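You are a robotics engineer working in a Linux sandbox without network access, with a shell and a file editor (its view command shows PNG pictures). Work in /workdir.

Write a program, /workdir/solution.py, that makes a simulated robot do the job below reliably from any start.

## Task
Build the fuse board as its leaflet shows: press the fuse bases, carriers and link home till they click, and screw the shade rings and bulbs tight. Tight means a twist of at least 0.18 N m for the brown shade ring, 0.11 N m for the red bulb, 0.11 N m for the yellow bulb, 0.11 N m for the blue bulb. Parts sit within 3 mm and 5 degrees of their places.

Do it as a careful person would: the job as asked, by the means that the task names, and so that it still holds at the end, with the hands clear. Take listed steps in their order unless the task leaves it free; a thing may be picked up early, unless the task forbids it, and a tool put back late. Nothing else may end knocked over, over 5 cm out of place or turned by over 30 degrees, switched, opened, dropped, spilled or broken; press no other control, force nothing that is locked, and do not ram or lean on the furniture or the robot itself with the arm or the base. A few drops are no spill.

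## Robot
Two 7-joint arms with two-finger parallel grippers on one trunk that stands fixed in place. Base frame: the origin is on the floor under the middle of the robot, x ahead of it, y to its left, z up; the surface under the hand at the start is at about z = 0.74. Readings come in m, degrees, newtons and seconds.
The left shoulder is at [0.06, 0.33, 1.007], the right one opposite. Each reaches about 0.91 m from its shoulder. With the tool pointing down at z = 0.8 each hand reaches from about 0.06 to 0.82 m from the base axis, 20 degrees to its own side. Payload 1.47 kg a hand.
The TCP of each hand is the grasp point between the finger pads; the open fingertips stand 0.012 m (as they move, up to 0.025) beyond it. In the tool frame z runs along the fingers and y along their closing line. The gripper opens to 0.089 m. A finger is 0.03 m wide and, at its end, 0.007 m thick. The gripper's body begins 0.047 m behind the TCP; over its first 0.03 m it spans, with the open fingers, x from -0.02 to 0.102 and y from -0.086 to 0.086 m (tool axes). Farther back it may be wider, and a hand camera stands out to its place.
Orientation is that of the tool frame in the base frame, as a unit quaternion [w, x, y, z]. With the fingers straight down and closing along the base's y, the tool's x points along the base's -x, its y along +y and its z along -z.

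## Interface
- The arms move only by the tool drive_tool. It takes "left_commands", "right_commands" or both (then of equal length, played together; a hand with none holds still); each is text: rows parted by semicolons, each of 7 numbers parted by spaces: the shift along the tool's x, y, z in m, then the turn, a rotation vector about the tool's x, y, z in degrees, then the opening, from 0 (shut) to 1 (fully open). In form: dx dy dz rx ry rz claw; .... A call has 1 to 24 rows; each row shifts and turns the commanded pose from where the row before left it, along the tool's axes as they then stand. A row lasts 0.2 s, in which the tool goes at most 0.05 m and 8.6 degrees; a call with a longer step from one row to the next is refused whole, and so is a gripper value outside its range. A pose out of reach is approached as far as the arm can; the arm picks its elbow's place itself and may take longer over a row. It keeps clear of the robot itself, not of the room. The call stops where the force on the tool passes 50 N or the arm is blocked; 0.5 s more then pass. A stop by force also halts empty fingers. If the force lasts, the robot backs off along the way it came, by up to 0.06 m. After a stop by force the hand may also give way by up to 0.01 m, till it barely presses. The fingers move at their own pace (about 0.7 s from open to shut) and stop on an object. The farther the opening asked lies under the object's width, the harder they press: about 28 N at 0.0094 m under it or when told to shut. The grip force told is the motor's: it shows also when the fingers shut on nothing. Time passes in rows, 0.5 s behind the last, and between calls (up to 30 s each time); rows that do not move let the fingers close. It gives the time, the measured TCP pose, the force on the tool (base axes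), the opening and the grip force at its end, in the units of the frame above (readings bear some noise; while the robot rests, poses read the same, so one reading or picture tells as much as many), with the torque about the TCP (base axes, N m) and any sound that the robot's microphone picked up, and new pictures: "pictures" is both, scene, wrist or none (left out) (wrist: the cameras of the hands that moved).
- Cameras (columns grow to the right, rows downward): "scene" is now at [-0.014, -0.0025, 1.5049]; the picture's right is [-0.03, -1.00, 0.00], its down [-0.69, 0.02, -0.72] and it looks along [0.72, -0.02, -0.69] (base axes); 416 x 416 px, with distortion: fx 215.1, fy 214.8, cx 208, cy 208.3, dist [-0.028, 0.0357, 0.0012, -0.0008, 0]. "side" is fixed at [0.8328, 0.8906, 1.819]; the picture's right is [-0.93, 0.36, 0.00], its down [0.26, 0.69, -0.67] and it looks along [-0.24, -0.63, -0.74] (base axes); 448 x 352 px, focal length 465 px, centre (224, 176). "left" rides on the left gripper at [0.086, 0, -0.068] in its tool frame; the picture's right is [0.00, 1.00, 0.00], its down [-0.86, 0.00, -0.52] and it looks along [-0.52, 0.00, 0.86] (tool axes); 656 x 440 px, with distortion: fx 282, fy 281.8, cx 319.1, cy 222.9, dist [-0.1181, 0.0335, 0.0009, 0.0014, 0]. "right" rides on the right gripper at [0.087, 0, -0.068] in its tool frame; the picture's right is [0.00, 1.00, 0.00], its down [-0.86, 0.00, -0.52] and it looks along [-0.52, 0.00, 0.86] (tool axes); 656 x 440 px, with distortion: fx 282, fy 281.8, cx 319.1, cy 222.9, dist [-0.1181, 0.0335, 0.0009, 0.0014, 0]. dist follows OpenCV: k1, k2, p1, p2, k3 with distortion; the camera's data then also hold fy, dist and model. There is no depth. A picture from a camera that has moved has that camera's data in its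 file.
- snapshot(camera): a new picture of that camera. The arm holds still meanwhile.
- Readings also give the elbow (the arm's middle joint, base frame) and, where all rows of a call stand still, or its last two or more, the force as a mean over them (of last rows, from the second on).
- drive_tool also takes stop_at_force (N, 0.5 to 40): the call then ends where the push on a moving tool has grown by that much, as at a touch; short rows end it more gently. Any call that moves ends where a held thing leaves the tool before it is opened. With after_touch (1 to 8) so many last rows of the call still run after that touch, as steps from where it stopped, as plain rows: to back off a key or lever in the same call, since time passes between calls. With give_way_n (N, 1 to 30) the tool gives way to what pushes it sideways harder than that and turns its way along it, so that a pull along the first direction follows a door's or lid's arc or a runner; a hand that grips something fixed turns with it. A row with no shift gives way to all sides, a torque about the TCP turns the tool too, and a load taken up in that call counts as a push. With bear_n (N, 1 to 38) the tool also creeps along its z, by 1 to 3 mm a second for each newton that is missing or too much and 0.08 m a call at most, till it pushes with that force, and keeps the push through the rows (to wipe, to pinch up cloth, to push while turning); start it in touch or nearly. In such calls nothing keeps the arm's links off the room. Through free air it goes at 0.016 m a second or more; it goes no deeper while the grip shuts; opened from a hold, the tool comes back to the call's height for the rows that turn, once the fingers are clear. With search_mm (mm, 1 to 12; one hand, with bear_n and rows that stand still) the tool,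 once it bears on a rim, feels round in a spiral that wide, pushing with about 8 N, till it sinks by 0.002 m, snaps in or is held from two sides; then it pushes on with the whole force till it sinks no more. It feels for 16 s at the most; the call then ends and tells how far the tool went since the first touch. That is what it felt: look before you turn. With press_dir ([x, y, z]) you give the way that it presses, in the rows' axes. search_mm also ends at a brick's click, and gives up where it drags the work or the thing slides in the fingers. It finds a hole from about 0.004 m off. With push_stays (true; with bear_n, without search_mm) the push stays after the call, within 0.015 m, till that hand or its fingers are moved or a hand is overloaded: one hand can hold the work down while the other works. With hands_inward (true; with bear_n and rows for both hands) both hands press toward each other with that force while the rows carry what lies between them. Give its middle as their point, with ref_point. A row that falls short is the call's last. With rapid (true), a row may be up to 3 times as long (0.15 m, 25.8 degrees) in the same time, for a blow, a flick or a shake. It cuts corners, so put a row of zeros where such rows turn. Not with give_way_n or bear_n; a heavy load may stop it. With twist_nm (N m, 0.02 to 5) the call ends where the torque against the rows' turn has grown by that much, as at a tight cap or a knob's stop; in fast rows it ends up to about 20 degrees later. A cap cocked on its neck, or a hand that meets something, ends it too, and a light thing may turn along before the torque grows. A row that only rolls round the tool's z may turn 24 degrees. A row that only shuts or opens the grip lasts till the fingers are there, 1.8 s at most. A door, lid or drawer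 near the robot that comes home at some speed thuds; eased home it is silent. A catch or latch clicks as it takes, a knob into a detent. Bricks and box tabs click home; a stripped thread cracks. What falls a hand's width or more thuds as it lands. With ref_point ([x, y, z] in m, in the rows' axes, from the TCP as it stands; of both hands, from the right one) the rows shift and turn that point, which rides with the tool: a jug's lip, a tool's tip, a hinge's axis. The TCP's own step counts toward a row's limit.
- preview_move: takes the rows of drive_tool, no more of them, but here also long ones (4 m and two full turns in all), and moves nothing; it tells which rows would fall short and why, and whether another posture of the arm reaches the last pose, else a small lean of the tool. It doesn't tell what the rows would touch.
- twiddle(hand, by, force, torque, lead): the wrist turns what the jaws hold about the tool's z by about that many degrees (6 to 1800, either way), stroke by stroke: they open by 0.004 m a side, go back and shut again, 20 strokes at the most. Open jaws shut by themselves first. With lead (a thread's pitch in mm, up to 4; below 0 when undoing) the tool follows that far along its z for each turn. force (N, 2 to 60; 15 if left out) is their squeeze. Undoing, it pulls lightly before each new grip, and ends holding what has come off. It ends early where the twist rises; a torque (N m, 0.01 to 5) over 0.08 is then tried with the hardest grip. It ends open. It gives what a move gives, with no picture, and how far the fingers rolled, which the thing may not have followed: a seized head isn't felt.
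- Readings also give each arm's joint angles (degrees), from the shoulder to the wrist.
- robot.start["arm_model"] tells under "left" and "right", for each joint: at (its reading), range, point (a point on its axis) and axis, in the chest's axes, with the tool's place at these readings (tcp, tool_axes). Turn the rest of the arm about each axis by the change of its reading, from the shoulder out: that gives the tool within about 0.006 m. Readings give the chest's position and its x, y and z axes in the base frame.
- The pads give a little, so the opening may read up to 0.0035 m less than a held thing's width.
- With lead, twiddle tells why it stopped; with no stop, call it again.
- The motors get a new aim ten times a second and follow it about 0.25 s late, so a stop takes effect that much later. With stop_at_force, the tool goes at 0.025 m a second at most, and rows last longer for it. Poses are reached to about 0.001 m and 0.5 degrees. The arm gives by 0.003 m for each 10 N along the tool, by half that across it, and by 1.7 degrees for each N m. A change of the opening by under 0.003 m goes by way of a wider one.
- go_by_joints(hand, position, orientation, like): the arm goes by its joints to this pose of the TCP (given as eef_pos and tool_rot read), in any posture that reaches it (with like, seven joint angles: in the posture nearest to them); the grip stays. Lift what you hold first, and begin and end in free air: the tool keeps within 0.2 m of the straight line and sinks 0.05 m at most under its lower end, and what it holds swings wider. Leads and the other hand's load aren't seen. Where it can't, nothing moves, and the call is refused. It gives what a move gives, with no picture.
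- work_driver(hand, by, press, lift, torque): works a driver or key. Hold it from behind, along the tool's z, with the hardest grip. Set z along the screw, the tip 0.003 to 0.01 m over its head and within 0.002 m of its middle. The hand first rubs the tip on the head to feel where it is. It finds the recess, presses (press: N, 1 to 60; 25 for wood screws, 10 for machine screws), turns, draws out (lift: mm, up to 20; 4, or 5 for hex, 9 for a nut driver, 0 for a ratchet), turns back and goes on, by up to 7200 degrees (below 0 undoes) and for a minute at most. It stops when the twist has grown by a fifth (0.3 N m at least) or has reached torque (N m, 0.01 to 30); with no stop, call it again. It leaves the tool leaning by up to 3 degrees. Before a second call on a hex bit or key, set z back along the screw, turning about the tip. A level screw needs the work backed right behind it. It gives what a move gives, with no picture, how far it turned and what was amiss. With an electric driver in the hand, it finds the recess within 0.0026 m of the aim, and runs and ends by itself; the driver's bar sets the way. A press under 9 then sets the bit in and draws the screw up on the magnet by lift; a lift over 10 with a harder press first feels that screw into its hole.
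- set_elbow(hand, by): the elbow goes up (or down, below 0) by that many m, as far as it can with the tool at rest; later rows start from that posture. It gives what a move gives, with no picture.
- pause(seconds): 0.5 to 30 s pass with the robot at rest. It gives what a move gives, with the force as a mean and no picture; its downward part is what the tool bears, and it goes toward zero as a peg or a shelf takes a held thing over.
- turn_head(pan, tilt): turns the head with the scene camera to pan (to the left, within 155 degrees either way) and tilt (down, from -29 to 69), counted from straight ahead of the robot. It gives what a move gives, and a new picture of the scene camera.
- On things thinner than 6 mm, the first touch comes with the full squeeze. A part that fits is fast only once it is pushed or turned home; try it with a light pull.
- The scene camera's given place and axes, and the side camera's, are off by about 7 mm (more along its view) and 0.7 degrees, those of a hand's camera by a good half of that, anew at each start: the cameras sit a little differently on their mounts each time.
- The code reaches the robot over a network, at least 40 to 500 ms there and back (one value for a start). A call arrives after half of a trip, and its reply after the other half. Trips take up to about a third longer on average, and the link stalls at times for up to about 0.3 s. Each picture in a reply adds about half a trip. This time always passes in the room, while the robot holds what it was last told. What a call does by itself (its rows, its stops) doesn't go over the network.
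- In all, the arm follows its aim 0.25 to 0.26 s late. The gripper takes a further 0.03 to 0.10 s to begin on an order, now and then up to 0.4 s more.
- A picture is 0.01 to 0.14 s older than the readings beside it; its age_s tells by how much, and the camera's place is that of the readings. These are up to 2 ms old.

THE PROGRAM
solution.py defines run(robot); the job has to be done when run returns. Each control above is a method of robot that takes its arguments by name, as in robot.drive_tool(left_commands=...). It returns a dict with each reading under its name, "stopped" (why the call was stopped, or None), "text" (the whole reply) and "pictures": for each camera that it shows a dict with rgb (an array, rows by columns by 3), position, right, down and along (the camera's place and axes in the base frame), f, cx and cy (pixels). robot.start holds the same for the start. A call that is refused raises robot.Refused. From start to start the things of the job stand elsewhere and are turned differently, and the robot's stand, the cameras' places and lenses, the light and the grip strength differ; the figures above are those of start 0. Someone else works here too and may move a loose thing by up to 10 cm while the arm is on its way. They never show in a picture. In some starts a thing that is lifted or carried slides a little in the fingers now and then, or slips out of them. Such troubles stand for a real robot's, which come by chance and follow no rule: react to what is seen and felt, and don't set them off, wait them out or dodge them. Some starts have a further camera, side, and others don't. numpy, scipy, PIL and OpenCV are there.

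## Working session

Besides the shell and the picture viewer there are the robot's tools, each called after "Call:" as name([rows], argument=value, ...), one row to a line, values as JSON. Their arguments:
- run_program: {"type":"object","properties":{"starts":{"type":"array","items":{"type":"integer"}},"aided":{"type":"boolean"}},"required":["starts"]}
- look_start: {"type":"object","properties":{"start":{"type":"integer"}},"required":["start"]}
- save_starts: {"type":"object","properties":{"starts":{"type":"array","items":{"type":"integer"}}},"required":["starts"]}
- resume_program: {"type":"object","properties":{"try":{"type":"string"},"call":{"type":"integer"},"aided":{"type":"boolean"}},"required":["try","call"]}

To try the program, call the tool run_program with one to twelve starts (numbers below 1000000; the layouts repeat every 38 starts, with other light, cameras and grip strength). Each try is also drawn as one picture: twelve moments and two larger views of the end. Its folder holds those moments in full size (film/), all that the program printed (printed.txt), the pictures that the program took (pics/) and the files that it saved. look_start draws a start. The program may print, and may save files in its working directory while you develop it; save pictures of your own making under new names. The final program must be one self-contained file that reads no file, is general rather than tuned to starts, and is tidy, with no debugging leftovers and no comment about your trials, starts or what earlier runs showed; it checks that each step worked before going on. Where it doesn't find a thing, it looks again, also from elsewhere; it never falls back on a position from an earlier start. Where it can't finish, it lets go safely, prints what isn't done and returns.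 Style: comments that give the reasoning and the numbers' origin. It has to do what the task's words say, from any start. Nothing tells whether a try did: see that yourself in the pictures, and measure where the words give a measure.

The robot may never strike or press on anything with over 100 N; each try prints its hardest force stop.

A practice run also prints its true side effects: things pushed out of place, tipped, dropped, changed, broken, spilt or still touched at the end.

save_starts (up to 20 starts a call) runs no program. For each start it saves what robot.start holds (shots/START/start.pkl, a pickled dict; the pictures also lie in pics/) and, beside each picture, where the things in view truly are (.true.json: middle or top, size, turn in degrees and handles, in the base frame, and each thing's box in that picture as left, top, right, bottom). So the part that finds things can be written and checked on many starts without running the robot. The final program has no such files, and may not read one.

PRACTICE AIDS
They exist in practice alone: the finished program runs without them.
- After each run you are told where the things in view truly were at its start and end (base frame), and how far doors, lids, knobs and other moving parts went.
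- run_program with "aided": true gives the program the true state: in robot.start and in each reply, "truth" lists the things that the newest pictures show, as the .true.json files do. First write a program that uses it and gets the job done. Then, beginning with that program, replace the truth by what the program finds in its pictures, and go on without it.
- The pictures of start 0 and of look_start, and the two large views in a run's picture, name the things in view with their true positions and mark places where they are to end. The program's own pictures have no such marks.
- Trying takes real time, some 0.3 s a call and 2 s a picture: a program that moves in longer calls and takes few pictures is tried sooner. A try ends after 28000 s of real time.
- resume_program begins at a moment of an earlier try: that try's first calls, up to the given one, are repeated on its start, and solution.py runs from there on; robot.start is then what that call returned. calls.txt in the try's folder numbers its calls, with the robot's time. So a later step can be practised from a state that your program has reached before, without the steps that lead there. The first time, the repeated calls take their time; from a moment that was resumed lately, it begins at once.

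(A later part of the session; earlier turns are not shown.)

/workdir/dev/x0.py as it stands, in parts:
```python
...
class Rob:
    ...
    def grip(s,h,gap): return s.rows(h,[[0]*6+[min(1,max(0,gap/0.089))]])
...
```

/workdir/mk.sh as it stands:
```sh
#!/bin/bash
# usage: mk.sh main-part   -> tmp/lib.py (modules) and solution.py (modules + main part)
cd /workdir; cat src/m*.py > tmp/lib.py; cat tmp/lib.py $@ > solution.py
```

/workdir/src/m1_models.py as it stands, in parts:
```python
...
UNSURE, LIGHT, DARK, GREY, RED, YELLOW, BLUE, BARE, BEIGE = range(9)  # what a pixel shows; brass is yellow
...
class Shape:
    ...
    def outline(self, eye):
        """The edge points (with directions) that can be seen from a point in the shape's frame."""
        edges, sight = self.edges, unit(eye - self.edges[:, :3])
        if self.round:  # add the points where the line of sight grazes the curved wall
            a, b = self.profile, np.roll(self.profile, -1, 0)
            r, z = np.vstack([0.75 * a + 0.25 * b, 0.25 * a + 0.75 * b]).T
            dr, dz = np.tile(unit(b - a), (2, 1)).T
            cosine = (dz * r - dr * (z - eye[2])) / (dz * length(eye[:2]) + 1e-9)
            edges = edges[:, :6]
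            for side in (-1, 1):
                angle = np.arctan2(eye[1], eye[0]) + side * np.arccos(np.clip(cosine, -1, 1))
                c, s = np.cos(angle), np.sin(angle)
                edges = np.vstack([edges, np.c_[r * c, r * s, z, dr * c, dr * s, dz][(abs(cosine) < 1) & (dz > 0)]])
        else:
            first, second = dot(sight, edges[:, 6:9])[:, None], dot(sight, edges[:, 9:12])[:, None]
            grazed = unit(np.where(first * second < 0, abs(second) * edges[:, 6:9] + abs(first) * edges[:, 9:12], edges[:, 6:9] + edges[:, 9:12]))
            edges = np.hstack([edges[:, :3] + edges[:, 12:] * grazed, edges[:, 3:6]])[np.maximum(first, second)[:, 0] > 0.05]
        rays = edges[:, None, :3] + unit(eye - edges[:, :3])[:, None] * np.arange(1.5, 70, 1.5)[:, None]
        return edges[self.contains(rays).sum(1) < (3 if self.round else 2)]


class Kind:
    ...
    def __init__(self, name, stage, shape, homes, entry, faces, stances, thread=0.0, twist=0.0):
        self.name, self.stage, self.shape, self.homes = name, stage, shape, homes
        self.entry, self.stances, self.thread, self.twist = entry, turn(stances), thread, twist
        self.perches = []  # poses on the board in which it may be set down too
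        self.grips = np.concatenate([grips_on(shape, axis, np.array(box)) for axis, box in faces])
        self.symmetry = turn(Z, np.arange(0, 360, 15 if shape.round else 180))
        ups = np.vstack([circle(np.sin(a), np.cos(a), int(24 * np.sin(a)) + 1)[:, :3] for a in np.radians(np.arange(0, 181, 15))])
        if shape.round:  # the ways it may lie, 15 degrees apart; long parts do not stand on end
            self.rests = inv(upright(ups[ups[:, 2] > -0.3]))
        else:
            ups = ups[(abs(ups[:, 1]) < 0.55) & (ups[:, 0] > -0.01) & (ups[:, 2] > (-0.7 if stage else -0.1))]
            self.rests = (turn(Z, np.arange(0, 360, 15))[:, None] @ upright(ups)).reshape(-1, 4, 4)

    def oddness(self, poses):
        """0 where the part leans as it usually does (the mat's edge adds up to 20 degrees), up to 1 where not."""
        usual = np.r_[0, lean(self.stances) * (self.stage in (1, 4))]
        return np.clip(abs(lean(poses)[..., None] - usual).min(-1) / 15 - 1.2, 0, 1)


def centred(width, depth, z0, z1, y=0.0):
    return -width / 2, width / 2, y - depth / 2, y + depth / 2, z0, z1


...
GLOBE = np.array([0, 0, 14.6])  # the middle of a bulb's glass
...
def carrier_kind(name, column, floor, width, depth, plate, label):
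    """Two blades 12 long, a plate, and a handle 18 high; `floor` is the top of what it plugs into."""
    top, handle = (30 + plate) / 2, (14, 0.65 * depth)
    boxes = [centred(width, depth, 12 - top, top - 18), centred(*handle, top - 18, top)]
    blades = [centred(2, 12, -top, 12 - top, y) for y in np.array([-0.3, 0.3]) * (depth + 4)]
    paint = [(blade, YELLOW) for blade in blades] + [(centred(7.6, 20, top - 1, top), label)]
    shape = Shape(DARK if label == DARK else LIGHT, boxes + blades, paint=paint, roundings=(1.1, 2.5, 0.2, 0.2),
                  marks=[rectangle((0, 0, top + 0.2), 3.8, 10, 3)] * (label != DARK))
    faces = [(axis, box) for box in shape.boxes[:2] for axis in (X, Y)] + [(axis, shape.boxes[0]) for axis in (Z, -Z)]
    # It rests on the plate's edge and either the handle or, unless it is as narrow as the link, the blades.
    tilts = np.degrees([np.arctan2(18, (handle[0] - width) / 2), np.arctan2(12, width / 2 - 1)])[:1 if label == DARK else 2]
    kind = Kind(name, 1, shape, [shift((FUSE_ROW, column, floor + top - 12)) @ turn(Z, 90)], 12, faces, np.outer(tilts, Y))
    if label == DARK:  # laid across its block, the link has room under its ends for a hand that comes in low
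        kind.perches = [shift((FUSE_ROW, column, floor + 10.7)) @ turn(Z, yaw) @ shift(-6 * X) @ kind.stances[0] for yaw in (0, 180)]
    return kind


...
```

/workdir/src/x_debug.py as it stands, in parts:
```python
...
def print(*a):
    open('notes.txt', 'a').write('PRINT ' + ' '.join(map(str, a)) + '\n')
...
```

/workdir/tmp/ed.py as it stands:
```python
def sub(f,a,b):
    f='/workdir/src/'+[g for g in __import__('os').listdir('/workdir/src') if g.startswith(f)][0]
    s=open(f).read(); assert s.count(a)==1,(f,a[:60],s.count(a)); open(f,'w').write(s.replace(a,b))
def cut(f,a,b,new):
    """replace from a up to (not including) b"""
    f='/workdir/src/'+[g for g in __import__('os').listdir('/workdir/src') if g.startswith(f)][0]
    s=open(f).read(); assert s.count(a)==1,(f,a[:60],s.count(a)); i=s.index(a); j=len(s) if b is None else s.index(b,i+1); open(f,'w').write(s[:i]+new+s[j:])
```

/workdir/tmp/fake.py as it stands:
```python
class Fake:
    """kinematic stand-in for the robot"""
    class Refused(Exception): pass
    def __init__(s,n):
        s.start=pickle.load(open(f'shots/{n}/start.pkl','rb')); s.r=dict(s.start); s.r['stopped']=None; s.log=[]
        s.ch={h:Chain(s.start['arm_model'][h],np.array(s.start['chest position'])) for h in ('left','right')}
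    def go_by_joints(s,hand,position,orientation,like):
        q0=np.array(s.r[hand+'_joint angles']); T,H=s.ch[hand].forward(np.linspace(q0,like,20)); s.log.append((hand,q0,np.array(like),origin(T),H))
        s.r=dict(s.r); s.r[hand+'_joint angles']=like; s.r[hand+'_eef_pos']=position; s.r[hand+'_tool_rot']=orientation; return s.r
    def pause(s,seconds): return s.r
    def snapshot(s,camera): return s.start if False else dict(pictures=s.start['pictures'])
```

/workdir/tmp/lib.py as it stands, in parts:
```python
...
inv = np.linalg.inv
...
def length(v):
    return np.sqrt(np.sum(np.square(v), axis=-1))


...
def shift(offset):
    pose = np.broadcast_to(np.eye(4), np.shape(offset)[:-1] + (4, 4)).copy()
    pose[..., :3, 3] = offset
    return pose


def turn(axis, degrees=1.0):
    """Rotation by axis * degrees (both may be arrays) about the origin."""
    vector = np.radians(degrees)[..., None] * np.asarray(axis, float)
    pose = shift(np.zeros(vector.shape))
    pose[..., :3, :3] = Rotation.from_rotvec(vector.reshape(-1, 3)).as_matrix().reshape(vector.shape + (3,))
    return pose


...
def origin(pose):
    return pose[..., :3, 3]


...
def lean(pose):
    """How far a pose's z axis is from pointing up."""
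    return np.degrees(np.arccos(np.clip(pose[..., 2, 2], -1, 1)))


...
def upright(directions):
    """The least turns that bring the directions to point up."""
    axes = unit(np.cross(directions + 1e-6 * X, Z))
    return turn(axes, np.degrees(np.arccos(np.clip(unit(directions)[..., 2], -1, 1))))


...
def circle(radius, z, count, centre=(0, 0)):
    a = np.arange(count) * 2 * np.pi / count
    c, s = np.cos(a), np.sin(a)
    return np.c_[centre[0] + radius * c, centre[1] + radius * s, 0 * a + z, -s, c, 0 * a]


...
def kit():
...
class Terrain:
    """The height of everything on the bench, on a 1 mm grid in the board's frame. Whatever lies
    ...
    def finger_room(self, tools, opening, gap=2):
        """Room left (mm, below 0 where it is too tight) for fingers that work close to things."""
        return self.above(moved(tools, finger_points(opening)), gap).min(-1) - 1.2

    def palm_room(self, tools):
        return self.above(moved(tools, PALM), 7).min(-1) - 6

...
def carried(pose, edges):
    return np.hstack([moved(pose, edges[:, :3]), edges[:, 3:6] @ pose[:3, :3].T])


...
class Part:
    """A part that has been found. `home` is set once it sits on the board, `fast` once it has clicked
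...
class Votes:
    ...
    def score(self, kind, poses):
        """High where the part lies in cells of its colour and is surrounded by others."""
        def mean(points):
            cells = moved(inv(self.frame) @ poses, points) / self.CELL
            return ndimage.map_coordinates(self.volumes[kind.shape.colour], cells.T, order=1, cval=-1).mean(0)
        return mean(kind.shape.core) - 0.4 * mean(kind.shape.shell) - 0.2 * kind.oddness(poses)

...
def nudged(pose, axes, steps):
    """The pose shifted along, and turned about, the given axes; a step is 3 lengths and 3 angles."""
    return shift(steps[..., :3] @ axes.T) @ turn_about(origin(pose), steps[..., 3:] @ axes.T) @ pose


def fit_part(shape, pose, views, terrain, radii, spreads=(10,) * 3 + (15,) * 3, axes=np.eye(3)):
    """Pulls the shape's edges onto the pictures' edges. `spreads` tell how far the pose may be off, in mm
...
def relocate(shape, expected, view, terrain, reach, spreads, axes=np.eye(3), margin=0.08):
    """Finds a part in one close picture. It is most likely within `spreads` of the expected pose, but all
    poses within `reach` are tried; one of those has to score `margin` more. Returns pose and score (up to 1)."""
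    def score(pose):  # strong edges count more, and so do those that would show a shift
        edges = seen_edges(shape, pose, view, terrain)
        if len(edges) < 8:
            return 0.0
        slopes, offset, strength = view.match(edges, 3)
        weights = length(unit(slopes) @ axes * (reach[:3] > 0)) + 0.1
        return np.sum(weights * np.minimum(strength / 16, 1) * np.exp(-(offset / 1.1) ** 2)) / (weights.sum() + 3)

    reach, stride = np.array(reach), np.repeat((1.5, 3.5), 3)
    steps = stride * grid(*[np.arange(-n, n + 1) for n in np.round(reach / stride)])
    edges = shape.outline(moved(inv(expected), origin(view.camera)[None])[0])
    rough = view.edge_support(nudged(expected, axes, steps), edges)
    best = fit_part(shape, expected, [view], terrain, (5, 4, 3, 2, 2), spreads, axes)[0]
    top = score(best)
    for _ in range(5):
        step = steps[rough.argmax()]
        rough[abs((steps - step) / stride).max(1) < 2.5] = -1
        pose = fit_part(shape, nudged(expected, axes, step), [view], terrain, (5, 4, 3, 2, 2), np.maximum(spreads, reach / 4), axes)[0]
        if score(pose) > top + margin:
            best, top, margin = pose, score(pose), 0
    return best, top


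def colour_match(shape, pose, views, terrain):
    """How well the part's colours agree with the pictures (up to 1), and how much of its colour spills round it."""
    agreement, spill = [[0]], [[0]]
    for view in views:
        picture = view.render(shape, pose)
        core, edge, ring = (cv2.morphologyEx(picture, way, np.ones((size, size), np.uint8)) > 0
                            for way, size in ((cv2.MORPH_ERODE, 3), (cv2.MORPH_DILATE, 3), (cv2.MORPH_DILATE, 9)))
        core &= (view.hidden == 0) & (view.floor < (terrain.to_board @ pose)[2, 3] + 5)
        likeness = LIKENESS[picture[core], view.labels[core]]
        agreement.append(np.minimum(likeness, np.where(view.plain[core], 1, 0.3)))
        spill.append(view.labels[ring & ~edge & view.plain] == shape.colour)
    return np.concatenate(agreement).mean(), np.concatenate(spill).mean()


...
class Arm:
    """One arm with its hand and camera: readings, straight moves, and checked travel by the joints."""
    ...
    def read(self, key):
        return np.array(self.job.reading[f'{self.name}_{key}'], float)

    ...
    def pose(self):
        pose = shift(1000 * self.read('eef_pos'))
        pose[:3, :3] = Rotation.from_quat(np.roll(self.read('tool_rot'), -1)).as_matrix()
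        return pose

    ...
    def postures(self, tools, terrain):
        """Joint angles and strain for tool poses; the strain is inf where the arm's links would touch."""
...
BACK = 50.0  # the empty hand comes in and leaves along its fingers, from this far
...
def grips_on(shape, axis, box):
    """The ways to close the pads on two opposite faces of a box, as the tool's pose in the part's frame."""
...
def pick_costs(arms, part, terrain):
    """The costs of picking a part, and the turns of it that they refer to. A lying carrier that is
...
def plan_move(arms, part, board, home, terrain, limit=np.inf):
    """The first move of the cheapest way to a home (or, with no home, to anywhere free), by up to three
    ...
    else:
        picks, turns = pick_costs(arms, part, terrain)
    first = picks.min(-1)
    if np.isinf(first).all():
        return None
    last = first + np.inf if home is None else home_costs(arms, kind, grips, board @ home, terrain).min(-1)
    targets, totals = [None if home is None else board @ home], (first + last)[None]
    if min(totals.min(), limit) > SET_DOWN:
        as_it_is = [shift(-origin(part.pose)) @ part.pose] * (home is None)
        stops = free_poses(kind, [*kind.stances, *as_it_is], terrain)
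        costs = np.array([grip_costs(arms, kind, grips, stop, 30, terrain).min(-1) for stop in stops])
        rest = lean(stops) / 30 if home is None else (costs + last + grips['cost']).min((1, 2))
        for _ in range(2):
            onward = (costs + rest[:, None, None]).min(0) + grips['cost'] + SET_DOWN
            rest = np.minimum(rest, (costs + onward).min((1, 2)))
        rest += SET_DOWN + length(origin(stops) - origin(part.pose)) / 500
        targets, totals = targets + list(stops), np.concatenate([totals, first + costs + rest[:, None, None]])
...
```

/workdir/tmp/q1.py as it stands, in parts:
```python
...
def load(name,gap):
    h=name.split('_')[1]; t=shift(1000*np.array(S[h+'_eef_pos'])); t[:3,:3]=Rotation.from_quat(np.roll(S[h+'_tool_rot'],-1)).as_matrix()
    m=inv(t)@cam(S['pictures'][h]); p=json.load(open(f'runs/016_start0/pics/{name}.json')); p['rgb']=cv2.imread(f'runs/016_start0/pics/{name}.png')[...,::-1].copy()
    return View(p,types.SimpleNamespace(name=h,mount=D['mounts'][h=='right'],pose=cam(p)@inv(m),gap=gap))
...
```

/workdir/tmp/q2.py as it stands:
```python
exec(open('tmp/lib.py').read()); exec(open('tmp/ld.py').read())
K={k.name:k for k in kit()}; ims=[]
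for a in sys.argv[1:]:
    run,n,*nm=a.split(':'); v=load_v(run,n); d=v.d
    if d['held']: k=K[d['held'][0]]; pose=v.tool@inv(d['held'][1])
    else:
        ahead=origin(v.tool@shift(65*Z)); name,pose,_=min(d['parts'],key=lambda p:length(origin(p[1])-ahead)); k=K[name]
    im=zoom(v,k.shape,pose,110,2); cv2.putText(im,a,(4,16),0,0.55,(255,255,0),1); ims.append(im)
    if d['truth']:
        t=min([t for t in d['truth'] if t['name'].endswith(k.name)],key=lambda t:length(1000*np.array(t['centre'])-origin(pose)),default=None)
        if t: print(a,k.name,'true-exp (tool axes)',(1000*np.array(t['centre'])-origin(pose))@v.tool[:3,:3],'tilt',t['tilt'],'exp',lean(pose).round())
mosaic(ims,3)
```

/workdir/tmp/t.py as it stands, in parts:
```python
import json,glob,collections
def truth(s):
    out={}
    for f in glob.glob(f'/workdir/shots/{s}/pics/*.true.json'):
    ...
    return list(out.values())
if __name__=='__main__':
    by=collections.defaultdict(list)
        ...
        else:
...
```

View /workdir/tmp/a.png

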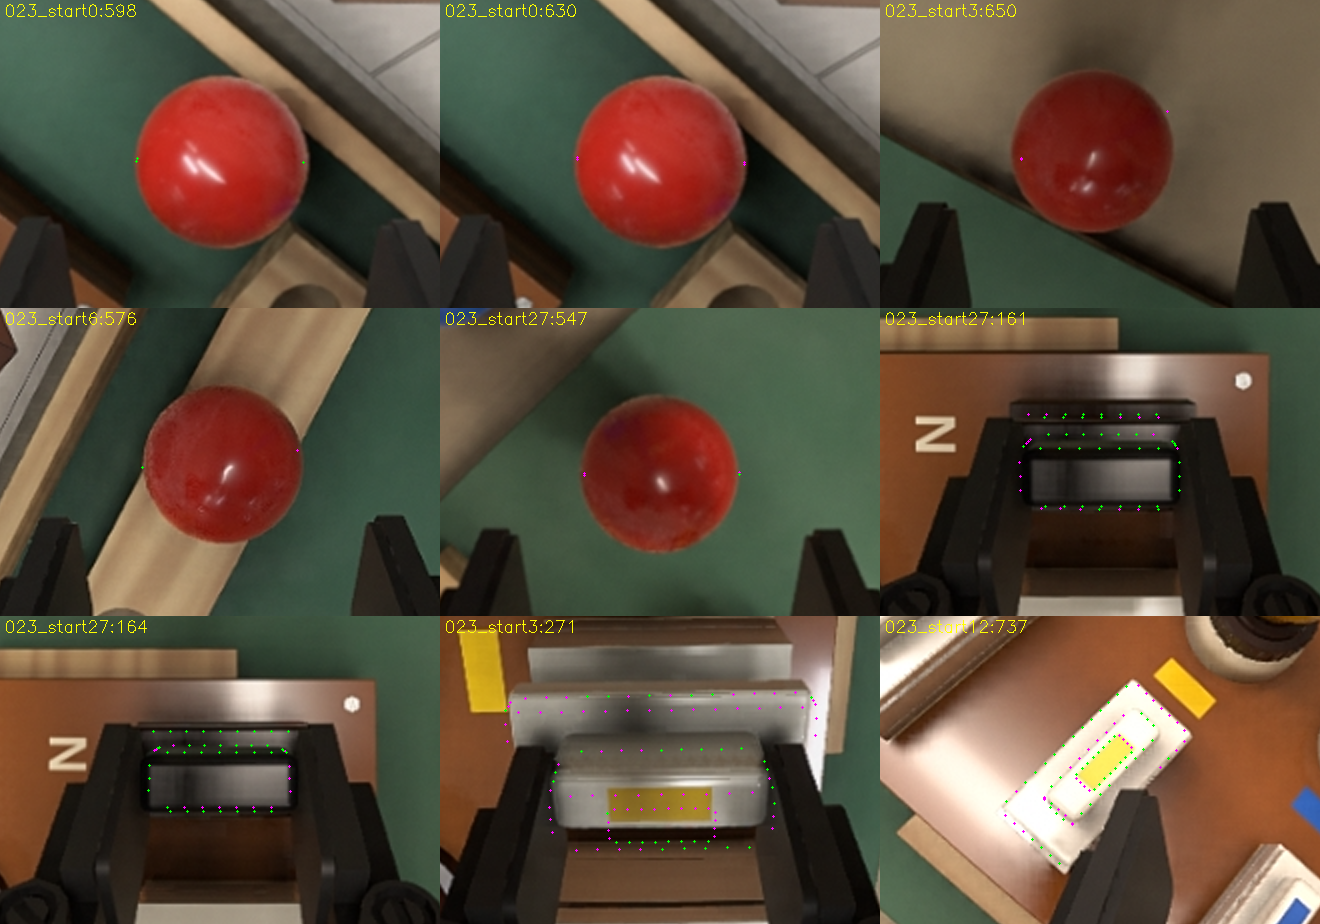

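```bash
cd /workdir; cat > tmp/q6.py <<'E'
exec(open('tmp/lib.py').read()); exec(open('tmp/ld.py').read())
import glob,re
K={k.name:k for k in kit()}
for run in sys.argv[1:]:
  for dr in sorted(glob.glob(f'runs/{run}_start*')):
    for f in sorted(glob.glob(dr+'/v*.pk'),key=lambda f:int(re.findall(r'v(\d+)',f)[-1])):
        d=pickle.load(open(f,'rb'))
        if not d.get('held') or not d.get('truth'): continue
        k=K[d['held'][0]]; pose=d['tool']@inv(d['held'][1])
        t=min([t for t in d['truth'] if t['name'].endswith(k.name)],key=lambda t:length(1000*np.array(t['centre'])-origin(pose)),default=None)
        if not t: continue
        e=1000*np.array(t['centre'])-origin(pose)
        if length(e)>2.2 or abs(t['tilt']-lean(pose))>3: print(f[5:],k.name,'base',e,'tool',e@d['tool'][:3,:3],'tilt',t['tilt'],lean(pose).round(),'slant',(180-lean(d['tool'])).round(),'gap',round(d['gap']))
E
python3 tmp/q6.py 017 018 019 020 023; sed -n '/^16[5-9] /,/^180 /p' runs/023_start5/replies.txt | cut -c1-260 | head -40; sed -n '/^149 /,/^155 /p' runs/023_start5/replies.txt | cut -c1-260; cat tmp/p2.py
```

```text
017_start0/v200.pk large fuse carrier base [-0.24 -1.67 -2.1 ] tool [1.27 0.25 2.37] tilt 3 0.0 slant 10.0 gap 53
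017_start0/v204.pk large fuse carrier base [0.25 0.19 0.66] tool [ 0.19 -0.25 -0.66] tilt 25 0.0 slant 32.0 gap 53
017_start5/v205.pk neutral link base [ 2.55 -1.48 -1.72] tool [-0.01 -3.37 -0.56] tilt 71 50.0 slant 40.0 gap 7
017_start5/v208.pk neutral link base [  5.33 -10.34   5.78] tool [10.15 -3.81 -7.15] tilt 69 50.0 slant 46.0 gap 7
017_start6/v157.pk small fuse base base [ 0.04 -1.18 -0.15] tool [ 1.19 -0.04  0.06] tilt 4 0.0 slant 4.0 gap 56
017_start6/v208.pk neutral link base [-0.91 -2.79 -1.56] tool [ 0.6   3.21 -0.64] tilt 69 50.0 slant 40.0 gap 7
017_start6/v211.pk neutral link base [ 7.82 -4.83 -5.31] tool [9.91 3.59 1.2 ] tilt 68 50.0 slant 42.0 gap 7
017_start6/v214.pk neutral link base [17.02 -7.83 -7.12] tool [18.94  3.15  5.72] tilt 68 50.0 slant 40.0 gap 7
017_start6/v321.pk neutral link base [ 6.85 -0.24  8.38] tool [ 9.44  0.27 -5.3 ] tilt 22 0.0 slant 21.0 gap 14
017_start6/v522.pk shade ring base [ 1.48 -2.01 -1.08] tool [ 1.96 -0.28  1.87] tilt 0 0.0 slant 20.0 gap 48
023_start0/v274.pk small fuse carrier base [ 0.52  1.58 -1.45] tool [-0.34 -0.18  2.17] tilt 46 46.0 slant 44.0 gap 8
023_start12/v314.pk lamp dome base [-0.31  1.03  0.22] tool [ 0.76 -0.79 -0.09] tilt 10 0.0 slant 10.0 gap 56
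023_start27/v164.pk neutral link base [ 0.24 -1.82 15.65] tool [ 10.36  -0.26 -11.86] tilt 2 0.0 slant 34.0 gap 34
023_start3/v183.pk small fuse base base [-2.02 -0.04 -2.78] tool [-2.47  0.05  2.39] tilt 1 0.0 slant 10.0 gap 27
023_start3/v271.pk medium fuse carrier base [-0.17 -1.07 -4.21] tool [0.32 0.16 4.34] tilt 0 0.0 slant 10.0 gap 43
023_start3/v368.pk lamp dome base [-1.53  0.69 -1.82] tool [-2.09  0.61  1.17] tilt 5 0.0 slant 20.0 gap 56
023_start5/v117.pk medium fuse base base [ 0.05  0.55 -2.27] tool [-0.54 -0.05  2.28] tilt 0 0.0 slant 0.0 gap 70
023_start6/v157.pk neutral link base [ 2.55  0.3  -4.  ] tool [-0.29 -1.63  4.45] tilt 108 103.0 slant 13.0 gap 6
165 snapshot {'camera': 'left'} taken
166 drive_tool {} time_s: 253.2 | left joints allow a turn about the tool's z of: [220.0, -180.0]
      way [-0.39  0.69 -0.51] n 1 err [ 0.39 -0.69  0.51] [-0.03 -0.08  0.07] F [ 0.5 -0.6 -0.2] T [-0.03 -0.01  0.03] gap 21.8
167 go_by_joints {'hand': 'left'} time_s: 257.5
168 pause {'seconds': 0.5} time_s: 258.5
169 snapshot {'camera': 'left'} taken
170 drive_tool {} time_s: 259.7 | left joints allow a turn about the tool's z of: [20.0, -330.0]
      way [ 0.72 -2.31 -9.85] n 1 err [-0.72 -0.19  0.95] [-0.1   0.05 -0.  ] F [-0.6  0.1  0.6] T [-0.01 -0.02  0.01] gap 21.8
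171 drive_tool {'stop_at_force': 6} time_s: 262.3 | left joints allow a turn about the tool's z of: [20.0, -330.0]
      way [  4.28 -11.44 -39.05] n 1 err [-0.28  0.14  2.55] [ 0.1  -0.11  0.03] F [0.1 0.2 2.1] T [0.05 0.03 0.01] gap 21.8
172 drive_tool {} time_s: 263.2 | left joints allow a turn about the tool's z of: [20.0, -330.0]
      way [ 0.28 -0.14 -2.55] n 1 err [-0.78  0.94  2.85] [0.25 0.15 0.36] F [-3.6  2.2  3.5] T [0.07 0.13 0.15] gap 7.5
173 drive_tool {'stop_at_force': 10} time_s: 265.2 | left joints allow a turn about the tool's z of: [30.0, -330.0]
      way [ 0.78 -0.94 27.15] n 1 err [-0.58 -0.86 -1.95] [0.05 0.54 0.19] F [-3.4 -0.1 -1.8] T [-0.01  0.19  0.07] gap 6.8
174 go_by_joints {'hand': 'left'} time_s: 269.1 | stopped (left hand): the held thing left the tool; the commanded pose is now the measured one
175 go_by_joints {'hand': 'left'} time_s: 271.8
176 pause {'seconds': 0.5} time_s: 272.9
177 snapshot {'camera': 'left'} taken
178 go_by_joints {'hand': 'left'} time_s: 274.6
179 pause {'seconds': 0.5} time_s: 275.6
180 snapshot {'camera': 'left'} taken
149 snapshot {'camera': 'left'} taken
150 drive_tool {} time_s: 233.4 | left joints allow a turn about the tool's z of: [220.0, -150.0]
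      way [  0.37  -3.5  -10.19] n 1 err [0.43 0.2  0.29] [0.01 0.16 0.04] F [ 0.3 -0.5 -1.2] T [-0.01  0.    0.02] gap 21.8
151 drive_tool {'stop_at_force': 6} time_s: 236.4 | left joints allow a turn about the tool's z of: [220.0, -150.0] | stopped in row 10 (left hand): the force on the tool changed by as much as was asked; the commanded pose now lies on the row's line, as far al
      way [  1.64 -11.35 -38.65] n 1 err [0.46 0.75 2.75] [0.1  0.23 0.19] F [-1.   1.2  1.5] T [0.05 0.   0.03] gap 21.8
152 drive_tool {} time_s: 237.1 | left joints allow a turn about the tool's z of: [220.0, -150.0]
      way [0. 0. 0.] n 1 err [-0.1  0.   0. ] [-0.1  -0.05  0.  ] F [-0.4  0.7  0.3] T [ 0.06 -0.02  0.01] gap 21.8
153 drive_tool {} time_s: 238.7 | left joints allow a turn about the tool's z of: [220.0, -150.0]
      way [-2.48 13.92 47.96] n 1 err [-0.72  0.88 -1.06] [ 0.06 -0.12 -0.13] F [-0.2  0.  -0.3] T [-0.01  0.    0.01] gap 21.8
154 go_by_joints {'hand': 'left'} time_s: 240.8
155 pause {'seconds': 0.5} time_s: 241.9
exec(open('tmp/lib.py').read()); exec(open('tmp/ld.py').read()); exec(open('tmp/fake.py').read())
K=kit(); KN={k.name:k for k in K}
for s,name in ((0,'small fuse carrier'),(1,'small fuse carrier'),(5,'neutral link'),(33,'neutral link')):
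    board,F=pickle.load(open(f'data/found{s}.pk','rb')); parts=[Part(KN[n],p,q) for n,p,q in F]
    job=types.SimpleNamespace(reading=Fake(s).start); arms=[Arm(job,'left'),Arm(job,'right')]
    p=[q for q in parts if q.kind.name==name][0]; ter=Terrain(board,[q for q in parts if q.kind.stage>1]); k=p.kind; g=k.grips[k.grips['width']<9]
    tools=(p.pose@k.symmetry@g['tool'][:,None]).reshape(-1,4,4); slant=180-lean(tools); w=np.repeat(g['width'],2); o=w+7
    a=slant<62; b=a&(ter.finger_room(tools,w)>0)&(ter.finger_room(tools,o)>0); c=b&(ter.palm_room(tools)>0); d=c&np.isfinite(arms[0].postures(tools,ter)[1])
    print(s,name,len(g),[m.sum() for m in (a,b,c,d)])
    for i in np.flatnonzero(d)[np.argsort(np.repeat(g['cost'],2)[d])][:4]:
        t=inv(p.pose)@tools[i]; print('  ',t[:3,2],moved(t,np.array([[0,0,tip(7)]])),g['cost'][i//2].round(1),slant[i].round())
    m=plan_move(arms,p,board,k.homes[0],ter); print(m and m.cost)
```

```bash
cd /workdir; cat tmp/fake.py tmp/p1.py tmp/allp.sh tmp/all7.sh; ls runs/023_start5/state*.pk | head -20; cat tmp/ed.py
```

```text
class Fake:
    """kinematic stand-in for the robot"""
    class Refused(Exception): pass
    def __init__(s,n):
        s.start=pickle.load(open(f'shots/{n}/start.pkl','rb')); s.r=dict(s.start); s.r['stopped']=None; s.log=[]
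        s.ch={h:Chain(s.start['arm_model'][h],np.array(s.start['chest position'])) for h in ('left','right')}
    def go_by_joints(s,hand,position,orientation,like):
        q0=np.array(s.r[hand+'_joint angles']); T,H=s.ch[hand].forward(np.linspace(q0,like,20)); s.log.append((hand,q0,np.array(like),origin(T),H))
        s.r=dict(s.r); s.r[hand+'_joint angles']=like; s.r[hand+'_eef_pos']=position; s.r[hand+'_tool_rot']=orientation; return s.r
    def pause(s,seconds): return s.r
    def snapshot(s,camera): return s.start if False else dict(pictures=s.start['pictures'])
exec(open('tmp/lib.py').read()); exec(open('tmp/ld.py').read()); exec(open('tmp/fake.py').read())
t0=time.time(); K=kit(); KN={k.name:k for k in K}; print(time.time()-t0,[len(k.grips) for k in K])
for s in map(int,sys.argv[1:]):
    board,F=pickle.load(open(f'data/found{s}.pk','rb')); parts=[Part(KN[n],p,q) for n,p,q in F]
    job=types.SimpleNamespace(reading=Fake(s).start); arms=[Arm(job,"left"),Arm(job,"right")]; job.other=lambda a:arms[1-arms.index(a)]; out=[]; t0=time.time()
    for k in K:
        for h in k.homes:
            c=sorted([p for p in parts if p.kind is k and p.home is None],key=lambda p:-p.pose[1,3])
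            if not c: continue
            p=c[0]; ter=Terrain(board,[q for q in parts if q is not p]); txt=''
            for it in range(4):
                m=plan_move(arms,p,board,h,ter)
                if not m: txt+=f' NONE(l{lean(p.pose):.0f} {origin(inv(board)@p.pose).round()})'; break
                txt+=f" {m.arm.name[0]}{m.grip[0][1]:.0f}/{180-lean(p.pose@m.approach):.0f}>{180-lean(m.grip[0][0]):.0f}/{m.cost:.1f}"; p.pose=m.target
                if m.home is not None: break
            p.pose=board@h; p.home=h; out.append(''.join(w[0] for w in k.name.split())+txt)
    print(s,round(time.time()-t0),'|',' | '.join(out),flush=True)
cd /workdir; ./mk.sh src/x_debug.py; (python3 tmp/p1.py 0 1 2 3 4 5 6 7 8 > tmp/o1.txt 2>&1 &  python3 tmp/p1.py 9 10 11 12 16 18 27 33 35 > tmp/o2.txt 2>&1; wait); head -1 tmp/o1.txt; cat tmp/o1.txt tmp/o2.txt | python3 -c "
import sys
for l in sys.stdin:
    if '|' not in l: continue
    p=l.strip().split(' | '); print(p[0],'|'.join(q for q in p[1:] if q.count('/')>2 or 'NONE' in q or float(q.split('/')[-1])>3))"
cd /workdir; (python3 tmp/a7.py 0 1 2 3 4 5 6 7 8 > tmp/o1.txt 2>&1 &  python3 tmp/a7.py 9 10 11 12 16 18 27 33 35 > tmp/o2.txt 2>&1; wait); cat tmp/o1.txt tmp/o2.txt | head -70
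runs/023_start5/state102.pk
runs/023_start5/state1024.pk
runs/023_start5/state1125.pk
runs/023_start5/state1226.pk
runs/023_start5/state125.pk
runs/023_start5/state1327.pk
runs/023_start5/state1427.pk
runs/023_start5/state145.pk
runs/023_start5/state1528.pk
runs/023_start5/state153.pk
runs/023_start5/state1629.pk
runs/023_start5/state165.pk
runs/023_start5/state1730.pk
runs/023_start5/state174.pk
runs/023_start5/state1830.pk
runs/023_start5/state1931.pk
runs/023_start5/state2032.pk
runs/023_start5/state2133.pk
runs/023_start5/state2184.pk
runs/023_start5/state2284.pk
def sub(f,a,b):
    f='/workdir/src/'+[g for g in __import__('os').listdir('/workdir/src') if g.startswith(f)][0]
    s=open(f).read(); assert s.count(a)==1,(f,a[:60],s.count(a)); open(f,'w').write(s.replace(a,b))
def cut(f,a,b,new):
    """replace from a up to (not including) b"""
    f='/workdir/src/'+[g for g in __import__('os').listdir('/workdir/src') if g.startswith(f)][0]
    s=open(f).read(); assert s.count(a)==1,(f,a[:60],s.count(a)); i=s.index(a); j=len(s) if b is None else s.index(b,i+1); open(f,'w').write(s[:i]+new+s[j:])
```

```bash
cd /workdir; cat > tmp/p3.py <<'E'
exec(open('tmp/lib.py').read()); exec(open('tmp/ld.py').read()); exec(open('tmp/fake.py').read())
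K=kit(); KN={k.name:k for k in K}
def setup(run,s,n):
    D=pickle.load(open(f'runs/{run}_start{s}/state{n}.pk','rb')); parts=[]
    for name,pose,q,h,fast,*m in D['parts']:
        p=Part(KN[name],pose,q); p.home=None if h is None else p.kind.homes[h]; p.fast=fast; parts.append(p)
    job=types.SimpleNamespace(reading=Fake(s).start); arms=[Arm(job,"left"),Arm(job,"right")]; job.other=lambda a:arms[1-arms.index(a)]
    return D['board'],parts,arms
def chain(arms,p,board,h,ter):
    txt=''; p=Part(p.kind,p.pose)
    for it in range(5):
        m=plan_move(arms,p,board,h,ter)
        if not m: return txt+f' NONE(l{lean(p.pose):.0f} {origin(inv(board)@p.pose).round()})'
        txt+=f" {m.arm.name[0]}{m.grip[0][1]:.0f}/{180-lean(p.pose@m.approach):.0f}>{180-lean(m.grip[0][0]):.0f}/{m.cost:.1f}"; p.pose=m.target
        if m.home is not None: break
    return txt
if __name__=='__main__' and sys.argv[1:2]==['x']:
    for n in (145,2184):
        board,parts,arms=setup('023',5,n); p=[q for q in parts if q.kind.name=='neutral link'][0]; ter=Terrain(board,[q for q in parts if q is not p])
        print(origin(inv(board)@p.pose),p.pose[:3,:3].round(2)); c=pick_costs(arms,p,ter)[0].min(-1); g=p.kind.grips
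        for w in np.unique(g['width']): print(w,(g['width']==w).sum(),np.isfinite(c[:,g['width']==w]).sum(1),c[:,g['width']==w].min(1))
        print(chain(arms,p,board,p.kind.homes[0],ter))
E
python3 tmp/p3.py x
```

```text
[155.27 329.96 -19.63] [[ 0.21 -0.63  0.75]
 [-0.16 -0.78 -0.61]
 [ 0.96  0.01 -0.27]]
6.0 64 [8 0] [9.97  inf]
14.0 239 [0 0] [inf inf]
22.0 671 [0 0] [inf inf]
33.800000000000004 209 [0 0] [inf inf]
52.0 694 [0 0] [inf inf]
 l6/16>90/21.5 r34/53>50/6.3
[ 75.31 186.98 -11.97] [[ 0.84 -0.54  0.04]
 [-0.54 -0.84 -0.02]
 [ 0.05 -0.01 -1.  ]]
6.0 64 [0 0] [inf inf]
14.0 239 [0 0] [inf inf]
22.0 671 [56  1] [2.3  6.66]
33.800000000000004 209 [0 0] [inf inf]
52.0 694 [0 0] [inf inf]
 NONE(l177 [ 75. 187. -12.])
```

```bash
cd /workdir; cat > tmp/e.py <<'E'
exec(open('/workdir/tmp/ed.py').read())
sub('m1','''                edges = np.vstack([edges, np.c_[r * c, r * s, z, dr * c, dr * s, dz][(abs(cosine) < 1) & (dz > 0)]])
''','''                edges = np.vstack([edges, np.c_[r * c, r * s, z, dr * c, dr * s, dz][(abs(cosine) < 1) & (dz > 0)]])
            if self.colour >= RED:  # a bulb's glass is a ball, whose outline is a circle from any side
                near = 22 / length(eye - GLOBE)
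                rim = carried(shift(GLOBE) @ inv(upright(eye - GLOBE)), circle(22 * np.sqrt(1 - near ** 2), 22 * near, 36))
                edges = np.vstack([edges[edges[:, 2] < 3], rim[rim[:, 2] > 3]])
''')
sub('m1','''    if label == DARK:  # laid''','''    if depth < 55:  # the pads span a short one's blades, so it can be held between those and the handle as it lies
        for axis, angle in itertools.product((Z, -Z), (-10, 10)):
            grips = grips_on(shape, axis, np.array(centred(8, 28, -top, top)))
            grips['tool'], grips['cost'] = turn(Y, angle) @ grips['tool'], grips['cost'] + 1
            kind.grips = np.r_[kind.grips, grips[grips['cost'] < 2.5]]
    if label == DARK:  # laid''')
sub('m1',"(ups[:, 2] > (-0.7 if stage else -0.1))]","(ups[:, 2] > (-2 if stage else -0.1))]")
sub('m7',"as_it_is = [shift(-origin(part.pose)) @ part.pose] * (home is None)","as_it_is = [shift(-origin(part.pose)) @ part.pose] * bool(home is None or kind.oddness(part.pose) > 0.9)")
sub('m5',"        if score(pose) > top + margin:\n","        if score(pose) > top + margin * (0.5 + length(origin(pose - expected)) / 8):\n")
E
python3 tmp/e.py; ./mk.sh src/x_debug.py; python3 tmp/p3.py x; tmp/allp.sh
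```

```text
[155.27 329.96 -19.63] [[ 0.21 -0.63  0.75]
 [-0.16 -0.78 -0.61]
 [ 0.96  0.01 -0.27]]
6.0 64 [8 0] [9.97  inf]
14.0 239 [0 0] [inf inf]
22.0 671 [0 0] [inf inf]
33.800000000000004 209 [0 0] [inf inf]
36.0 672 [0 0] [inf inf]
52.0 694 [0 0] [inf inf]
 l6/16>90/21.5 r34/53>50/6.3
[ 75.31 186.98 -11.97] [[ 0.84 -0.54  0.04]
 [-0.54 -0.84 -0.02]
 [ 0.05 -0.01 -1.  ]]
6.0 64 [0 0] [inf inf]
14.0 239 [0 0] [inf inf]
22.0 671 [56  1] [2.3  6.66]
33.800000000000004 209 [0 0] [inf inf]
36.0 672 [0 0] [inf inf]
52.0 694 [0 0] [inf inf]
 l22/3>180/21.7 r52/57>120/15.4 r34/53>50/6.3bash: tmp/allp.sh: Permission denied
```

```bash
cd /workdir; cat > tmp/e.py <<'E'
exec(open('/workdir/tmp/ed.py').read())
cut('m5',"    best = fit_part(shape, expected, [view], terrain, (5, 4, 3, 2, 2), spreads, axes)[0]\n","def colour_match",'''    fits = [fit_part(shape, expected, [view], terrain, (5, 4, 3, 2, 2), spreads, axes)[0]]
    for _ in range(5):
        step = steps[rough.argmax()]
        rough[abs((steps - step) / stride).max(1) < 2.5] = -1
        fits.append(fit_part(shape, nudged(expected, axes, step), [view], terrain, (5, 4, 3, 2, 2), np.maximum(spreads, reach / 4), axes)[0])
    scores = np.array([score(pose) for pose in fits])
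    best = np.argmax(scores - np.r_[0, margin * (0.5 + length(origin(fits[1:] - expected)) / 8)])
    return fits[best], scores[best]


''')
sub('m5',"poses within `reach` are tried; one of those has to score `margin` more. Returns pose and score (up to 1).","poses within `reach` are tried; one of those has to score more, by `margin` if it is 4 mm away.\n    Returns the pose and its score (up to 1).")
E
python3 tmp/e.py; sed -i 's/or float(q.split/or " l6\/" in q or " l8\/" in q or float(q.split/' tmp/allp.sh; bash tmp/allp.sh
```

```text
4.922096490859985 [1707, 1968, 2181, 2549, 2032, 1851, 2638, 318, 318, 324, 324, 324]  File "<string>", line 5
    p=l.strip().split(' | '); print(p[0],'|'.join(q for q in p[1:] if q.count('/')>2 or 'NONE' in q or 
                                                 ^
SyntaxError: '(' was never closed
```

```bash
cd /workdir; cat > tmp/allp.sh <<'E'
cd /workdir; ./mk.sh src/x_debug.py; (python3 tmp/p1.py 0 1 2 3 4 5 6 7 8 > tmp/o1.txt 2>&1 &  python3 tmp/p1.py 9 10 11 12 16 18 27 33 35 > tmp/o2.txt 2>&1; wait); head -1 tmp/o1.txt; python3 tmp/pp.py
E
cat > tmp/pp.py <<'E'
for l in open('tmp/o1.txt').readlines()+open('tmp/o2.txt').readlines():
    if '|' not in l: continue
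    p=l.strip().split(' | '); print(p[0],'|'.join(q for q in p[1:] if q.count('/')>4 or 'NONE' in q or any(w in q for w in ('6/',' l8/',' r8/')) and q[0] in 'nsml' and q[:3]!='sfb' or float(q.split('/')[-1])>7))
E
python3 tmp/pp.py
```

```text
0 24 nl l36/4>100/12.9 r34/63>40/6.5|mfc l66/6>120/15.3 l66/25>90/10.3 l14/40>0/1.3|sfc l8/1>90/17.2 l14/46>0/1.8
1 21 nl l36/2>100/12.7 r34/53>50/6.6|sfc l38/6>100/16.8 r52/47>60/10.0 l14/46>0/1.8
2 9 nl l36/4>100/12.4 r34/53>50/6.6
3 15 sr NONE(l0 [ 141. -471.  -36.])
4 15 nl l36/5>100/15.0 r34/53>50/6.6
5 15 nl l6/17>90/21.4 r34/53>50/6.3|sr NONE(l0 [152.  57. -24.])
6 12 nl l52/5>110/20.1 l52/3>100/11.2 r34/63>40/6.5
7 11 
8 12 mfc l66/11>60/10.6 l14/40>0/1.3
9 18 mfc l8/14>90/14.9 l14/40>0/1.3
10 15 nl l6/0>90/20.6 r34/53>50/6.5
11 15 nl l36/4>100/13.6 l34/63>40/6.7
12 15 nl l36/4>100/12.6 r34/53>50/6.6
16 11 
18 22 nl l36/4>100/12.6 r34/53>50/6.5|mfc r66/24>90/12.0 l14/40>0/1.3
27 11 
33 9 nl l6/10>90/21.9 l34/63>40/6.5
35 19 nl l52/26>130/18.7 r36/3>100/12.1 r34/53>50/6.2
```

```bash
cd /workdir; cat > tmp/e.py <<'E'
exec(open('/workdir/tmp/ed.py').read())
sub('m1',"""grips['cost'] + 1
            kind.grips = np.r_[kind.grips, grips[grips['cost'] < 2.5]]""","""grips['cost'] + 3.5
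            kind.grips = np.r_[kind.grips, grips[grips['cost'] < 5]]""")
E
python3 tmp/e.py; ./mk.sh src/x_debug.py; cat > tmp/p4.py <<'E'
exec(open('tmp/p3.py').read())
board,parts,arms=setup('023',5,2184)
for p in parts:
    if p.kind.stage==2: 
        p.home=[h for h in p.kind.homes if not any(q.home is h for q in parts)][0]; p.pose=board@p.home
parts=[p for p in parts if p.kind.name!='neutral link']
p=[q for q in parts if q.kind.stage==3][0]; print(origin(p.pose)); ter=Terrain(board,[q for q in parts if q is not p]); k=p.kind; g=k.grips
tools=(p.pose@k.symmetry@g['tool'][:,None]).reshape(-1,4,4); slant=180-lean(tools); w=50+0*slant; back=shift(-BACK*Z)
fr=np.minimum(ter.finger_room(tools,w),ter.finger_room(tools,w+7)); pr=ter.palm_room(tools); 
for arm in arms:
    st=arm.postures(tools,ter)[1]; st2=np.maximum(st,np.maximum(arm.postures(tools@back,ter)[1],arm.postures(shift(30*Z)@tools,ter)[1]))
    ok=(slant<67)&np.isfinite(st); print(arm.name,ok.sum(),(ok&(fr>0)).sum(),(ok&(pr>0)).sum(),(ok&(fr>0)&(pr>0)).sum(),(np.isfinite(st2)&(fr>0)&(pr>0)).sum())
    for i in np.flatnonzero(ok)[np.argsort(-np.minimum(fr,pr)[ok])][:6]: print('  ',slant[i].round(),tools[i][:3,2],tools[i][:3,0],fr[i].round(1),pr[i].round(1),st[i],st2[i])
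E
python3 tmp/p4.py
```

```text
[785.26  62.41 757.49]
left 414 2 55 1 1
   20.0 [ 0.34  0.02 -0.94] [0.94 0.06 0.34] 0.8 23.7 0.3744449087904026 0.3744449087904026
   20.0 [ 0.34  0.02 -0.94] [0.94 0.06 0.34] -1.1 21.8 0.3930775135163198 0.3930775135163198
   20.0 [ 0.32  0.11 -0.94] [0.89 0.3  0.34] -2.3 3.6 0.4931772428257676 0.4931772428257676
   20.0 [ 0.34  0.02 -0.94] [0.94 0.06 0.34] -2.3 3.6 0.16839444915038126 0.16839444915038126
   20.0 [ 0.34 -0.07 -0.94] [ 0.92 -0.19  0.34] -2.3 3.6 0.020409233950012373 0.020409233950012373
   20.0 [ 0.32  0.11 -0.94] [0.89 0.3  0.34] -4.2 1.7 0.508748508436039 0.508748508436039
right 84 0 2 0 0
   30.0 [ 0.47  0.16 -0.87] [0.82 0.27 0.5 ] -10.0 -8.5 0.692448816461261 0.692448816461261
   30.0 [ 0.47  0.16 -0.87] [0.82 0.27 0.5 ] -11.8 -10.2 0.7221801878951413 0.7221801878951413
   30.0 [ 0.47  0.16 -0.87] [0.82 0.27 0.5 ] -4.5 -13.0 0.5012317384454491 0.5012317384454491
   30.0 [ 0.5   0.03 -0.87] [0.86 0.05 0.5 ] -4.5 -13.0 0.736416833902162 0.736416833902162
   30.0 [ 0.42  0.28 -0.87] [0.72 0.48 0.5 ] -14.5 -13.0 0.5119477748318948 0.5119477748318948
   30.0 [ 0.47  0.16 -0.87] [0.82 0.27 0.5 ] -6.3 -14.7 0.5313515716438295 0.5313515716438295
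```

```bash
cd /workdir; free -m; grep -E "^(80|12[01]|363) found" runs/023_start12/notes.txt | grep -E "medium fuse base|dome"; grep -E "^(80) found" runs/023_start3/notes.txt; sed -n 10,26p runs/023_start3/notes.txt | grep -v "^80 f"; python3 tmp/q2.py 023_start12:108 023_start12:351 023_start3:580
```

```text
               total        used        free      shared  buff/cache   available
Mem:            3984         344        3439          13         436        3640
Swap:              0           0           0
80 found lamp dome 0.90 [734.76 -51.07 764.32] 0.00
80 found lamp dome 0.75 [405.74 -35.61 751.62] 0.00
80 found lamp dome 0.72 [ 446.88 -355.52  764.49] 0.00
80 found medium fuse base 0.80 [417.86 136.35 760.59] 10.74
121 found medium fuse base 0.82 [323.23 161.52 752.55] 0.00
363 found lamp dome 0.82 [363.65 146.34 752.26] 0.00
80 found red bulb 0.73 [ 718.62 -424.42  776.92] 0.00
80 found yellow bulb 0.64 [ 517.51 -348.4   776.21] 0.00
80 found blue bulb 0.78 [845.71 -32.3  787.84] 0.00
80 found medium fuse base 0.64 [522.74  91.66 752.1 ] 0.00
80 found shade ring 0.55 [ 821.65 -466.43  745.52] 1.67
80 found large fuse base 0.52 [507.65 219.73 760.46] 18.26
80 found large fuse carrier 0.57 [812.83 275.46 772.47] 3.56
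80 found small fuse base 0.56 [512.63 340.23 757.23] 12.69
80 found medium fuse carrier 0.54 [792.37 356.42 770.39] 0.00
80 found small fuse carrier 0.48 [601.24 266.91 763.67] 108.55
80 found lamp dome 0.64 [515.49 -53.81 757.11] 12.88
80 found lamp dome 0.50 [ 509.7  -167.82  751.58] 0.00
80 found lamp dome 0.49 [ 599.99 -447.03  751.29] 0.00
80 found neutral link 0.49 [696.19 343.07 761.94] 104.38
80 found shade ring 0.53 [ 670.27 -305.42  758.1 ] 0.00
130 found shade ring 0.45 [ 539.53 -277.18  756.78] 26.65
130 move large fuse base left 40.00 20.61 10.00 False 0.76
134 confirm 0.82 (0.76 0.66)
137 gap -0.10
141 grip 0.73 [ 0.39 -0.07 -0.24] [-0.02  0.6   0.03]
143 lowered [-0.44 -0.45  7.66] [-0.7 -0.4 -1.3]
144 STOP drive_tool stopped in row 2 (left hand): it sank and bears again, or is held from two sides; the commanded pose is now the measured one
144 searched [-0.74 -0.25  0.56] 1
150 board 0.97 [ 0.37 -0.11  0.  ] 0.04
150 seat 0.73 [-0.39 -0.32  1.22] 0.45
150 move medium fuse base left 70.00 0.00 0.00 False 0.04
023_start12:108 medium fuse base true-exp (tool axes) [-73.23  65.17 -10.17] tilt 0 exp 11.0
023_start12:351 lamp dome true-exp (tool axes) [-0.37 -0.42  4.44] tilt 0 exp 10.0
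023_start3:580 shade ring true-exp (tool axes) [ 1.29 -2.06  0.21] tilt 0 exp 2.0
```

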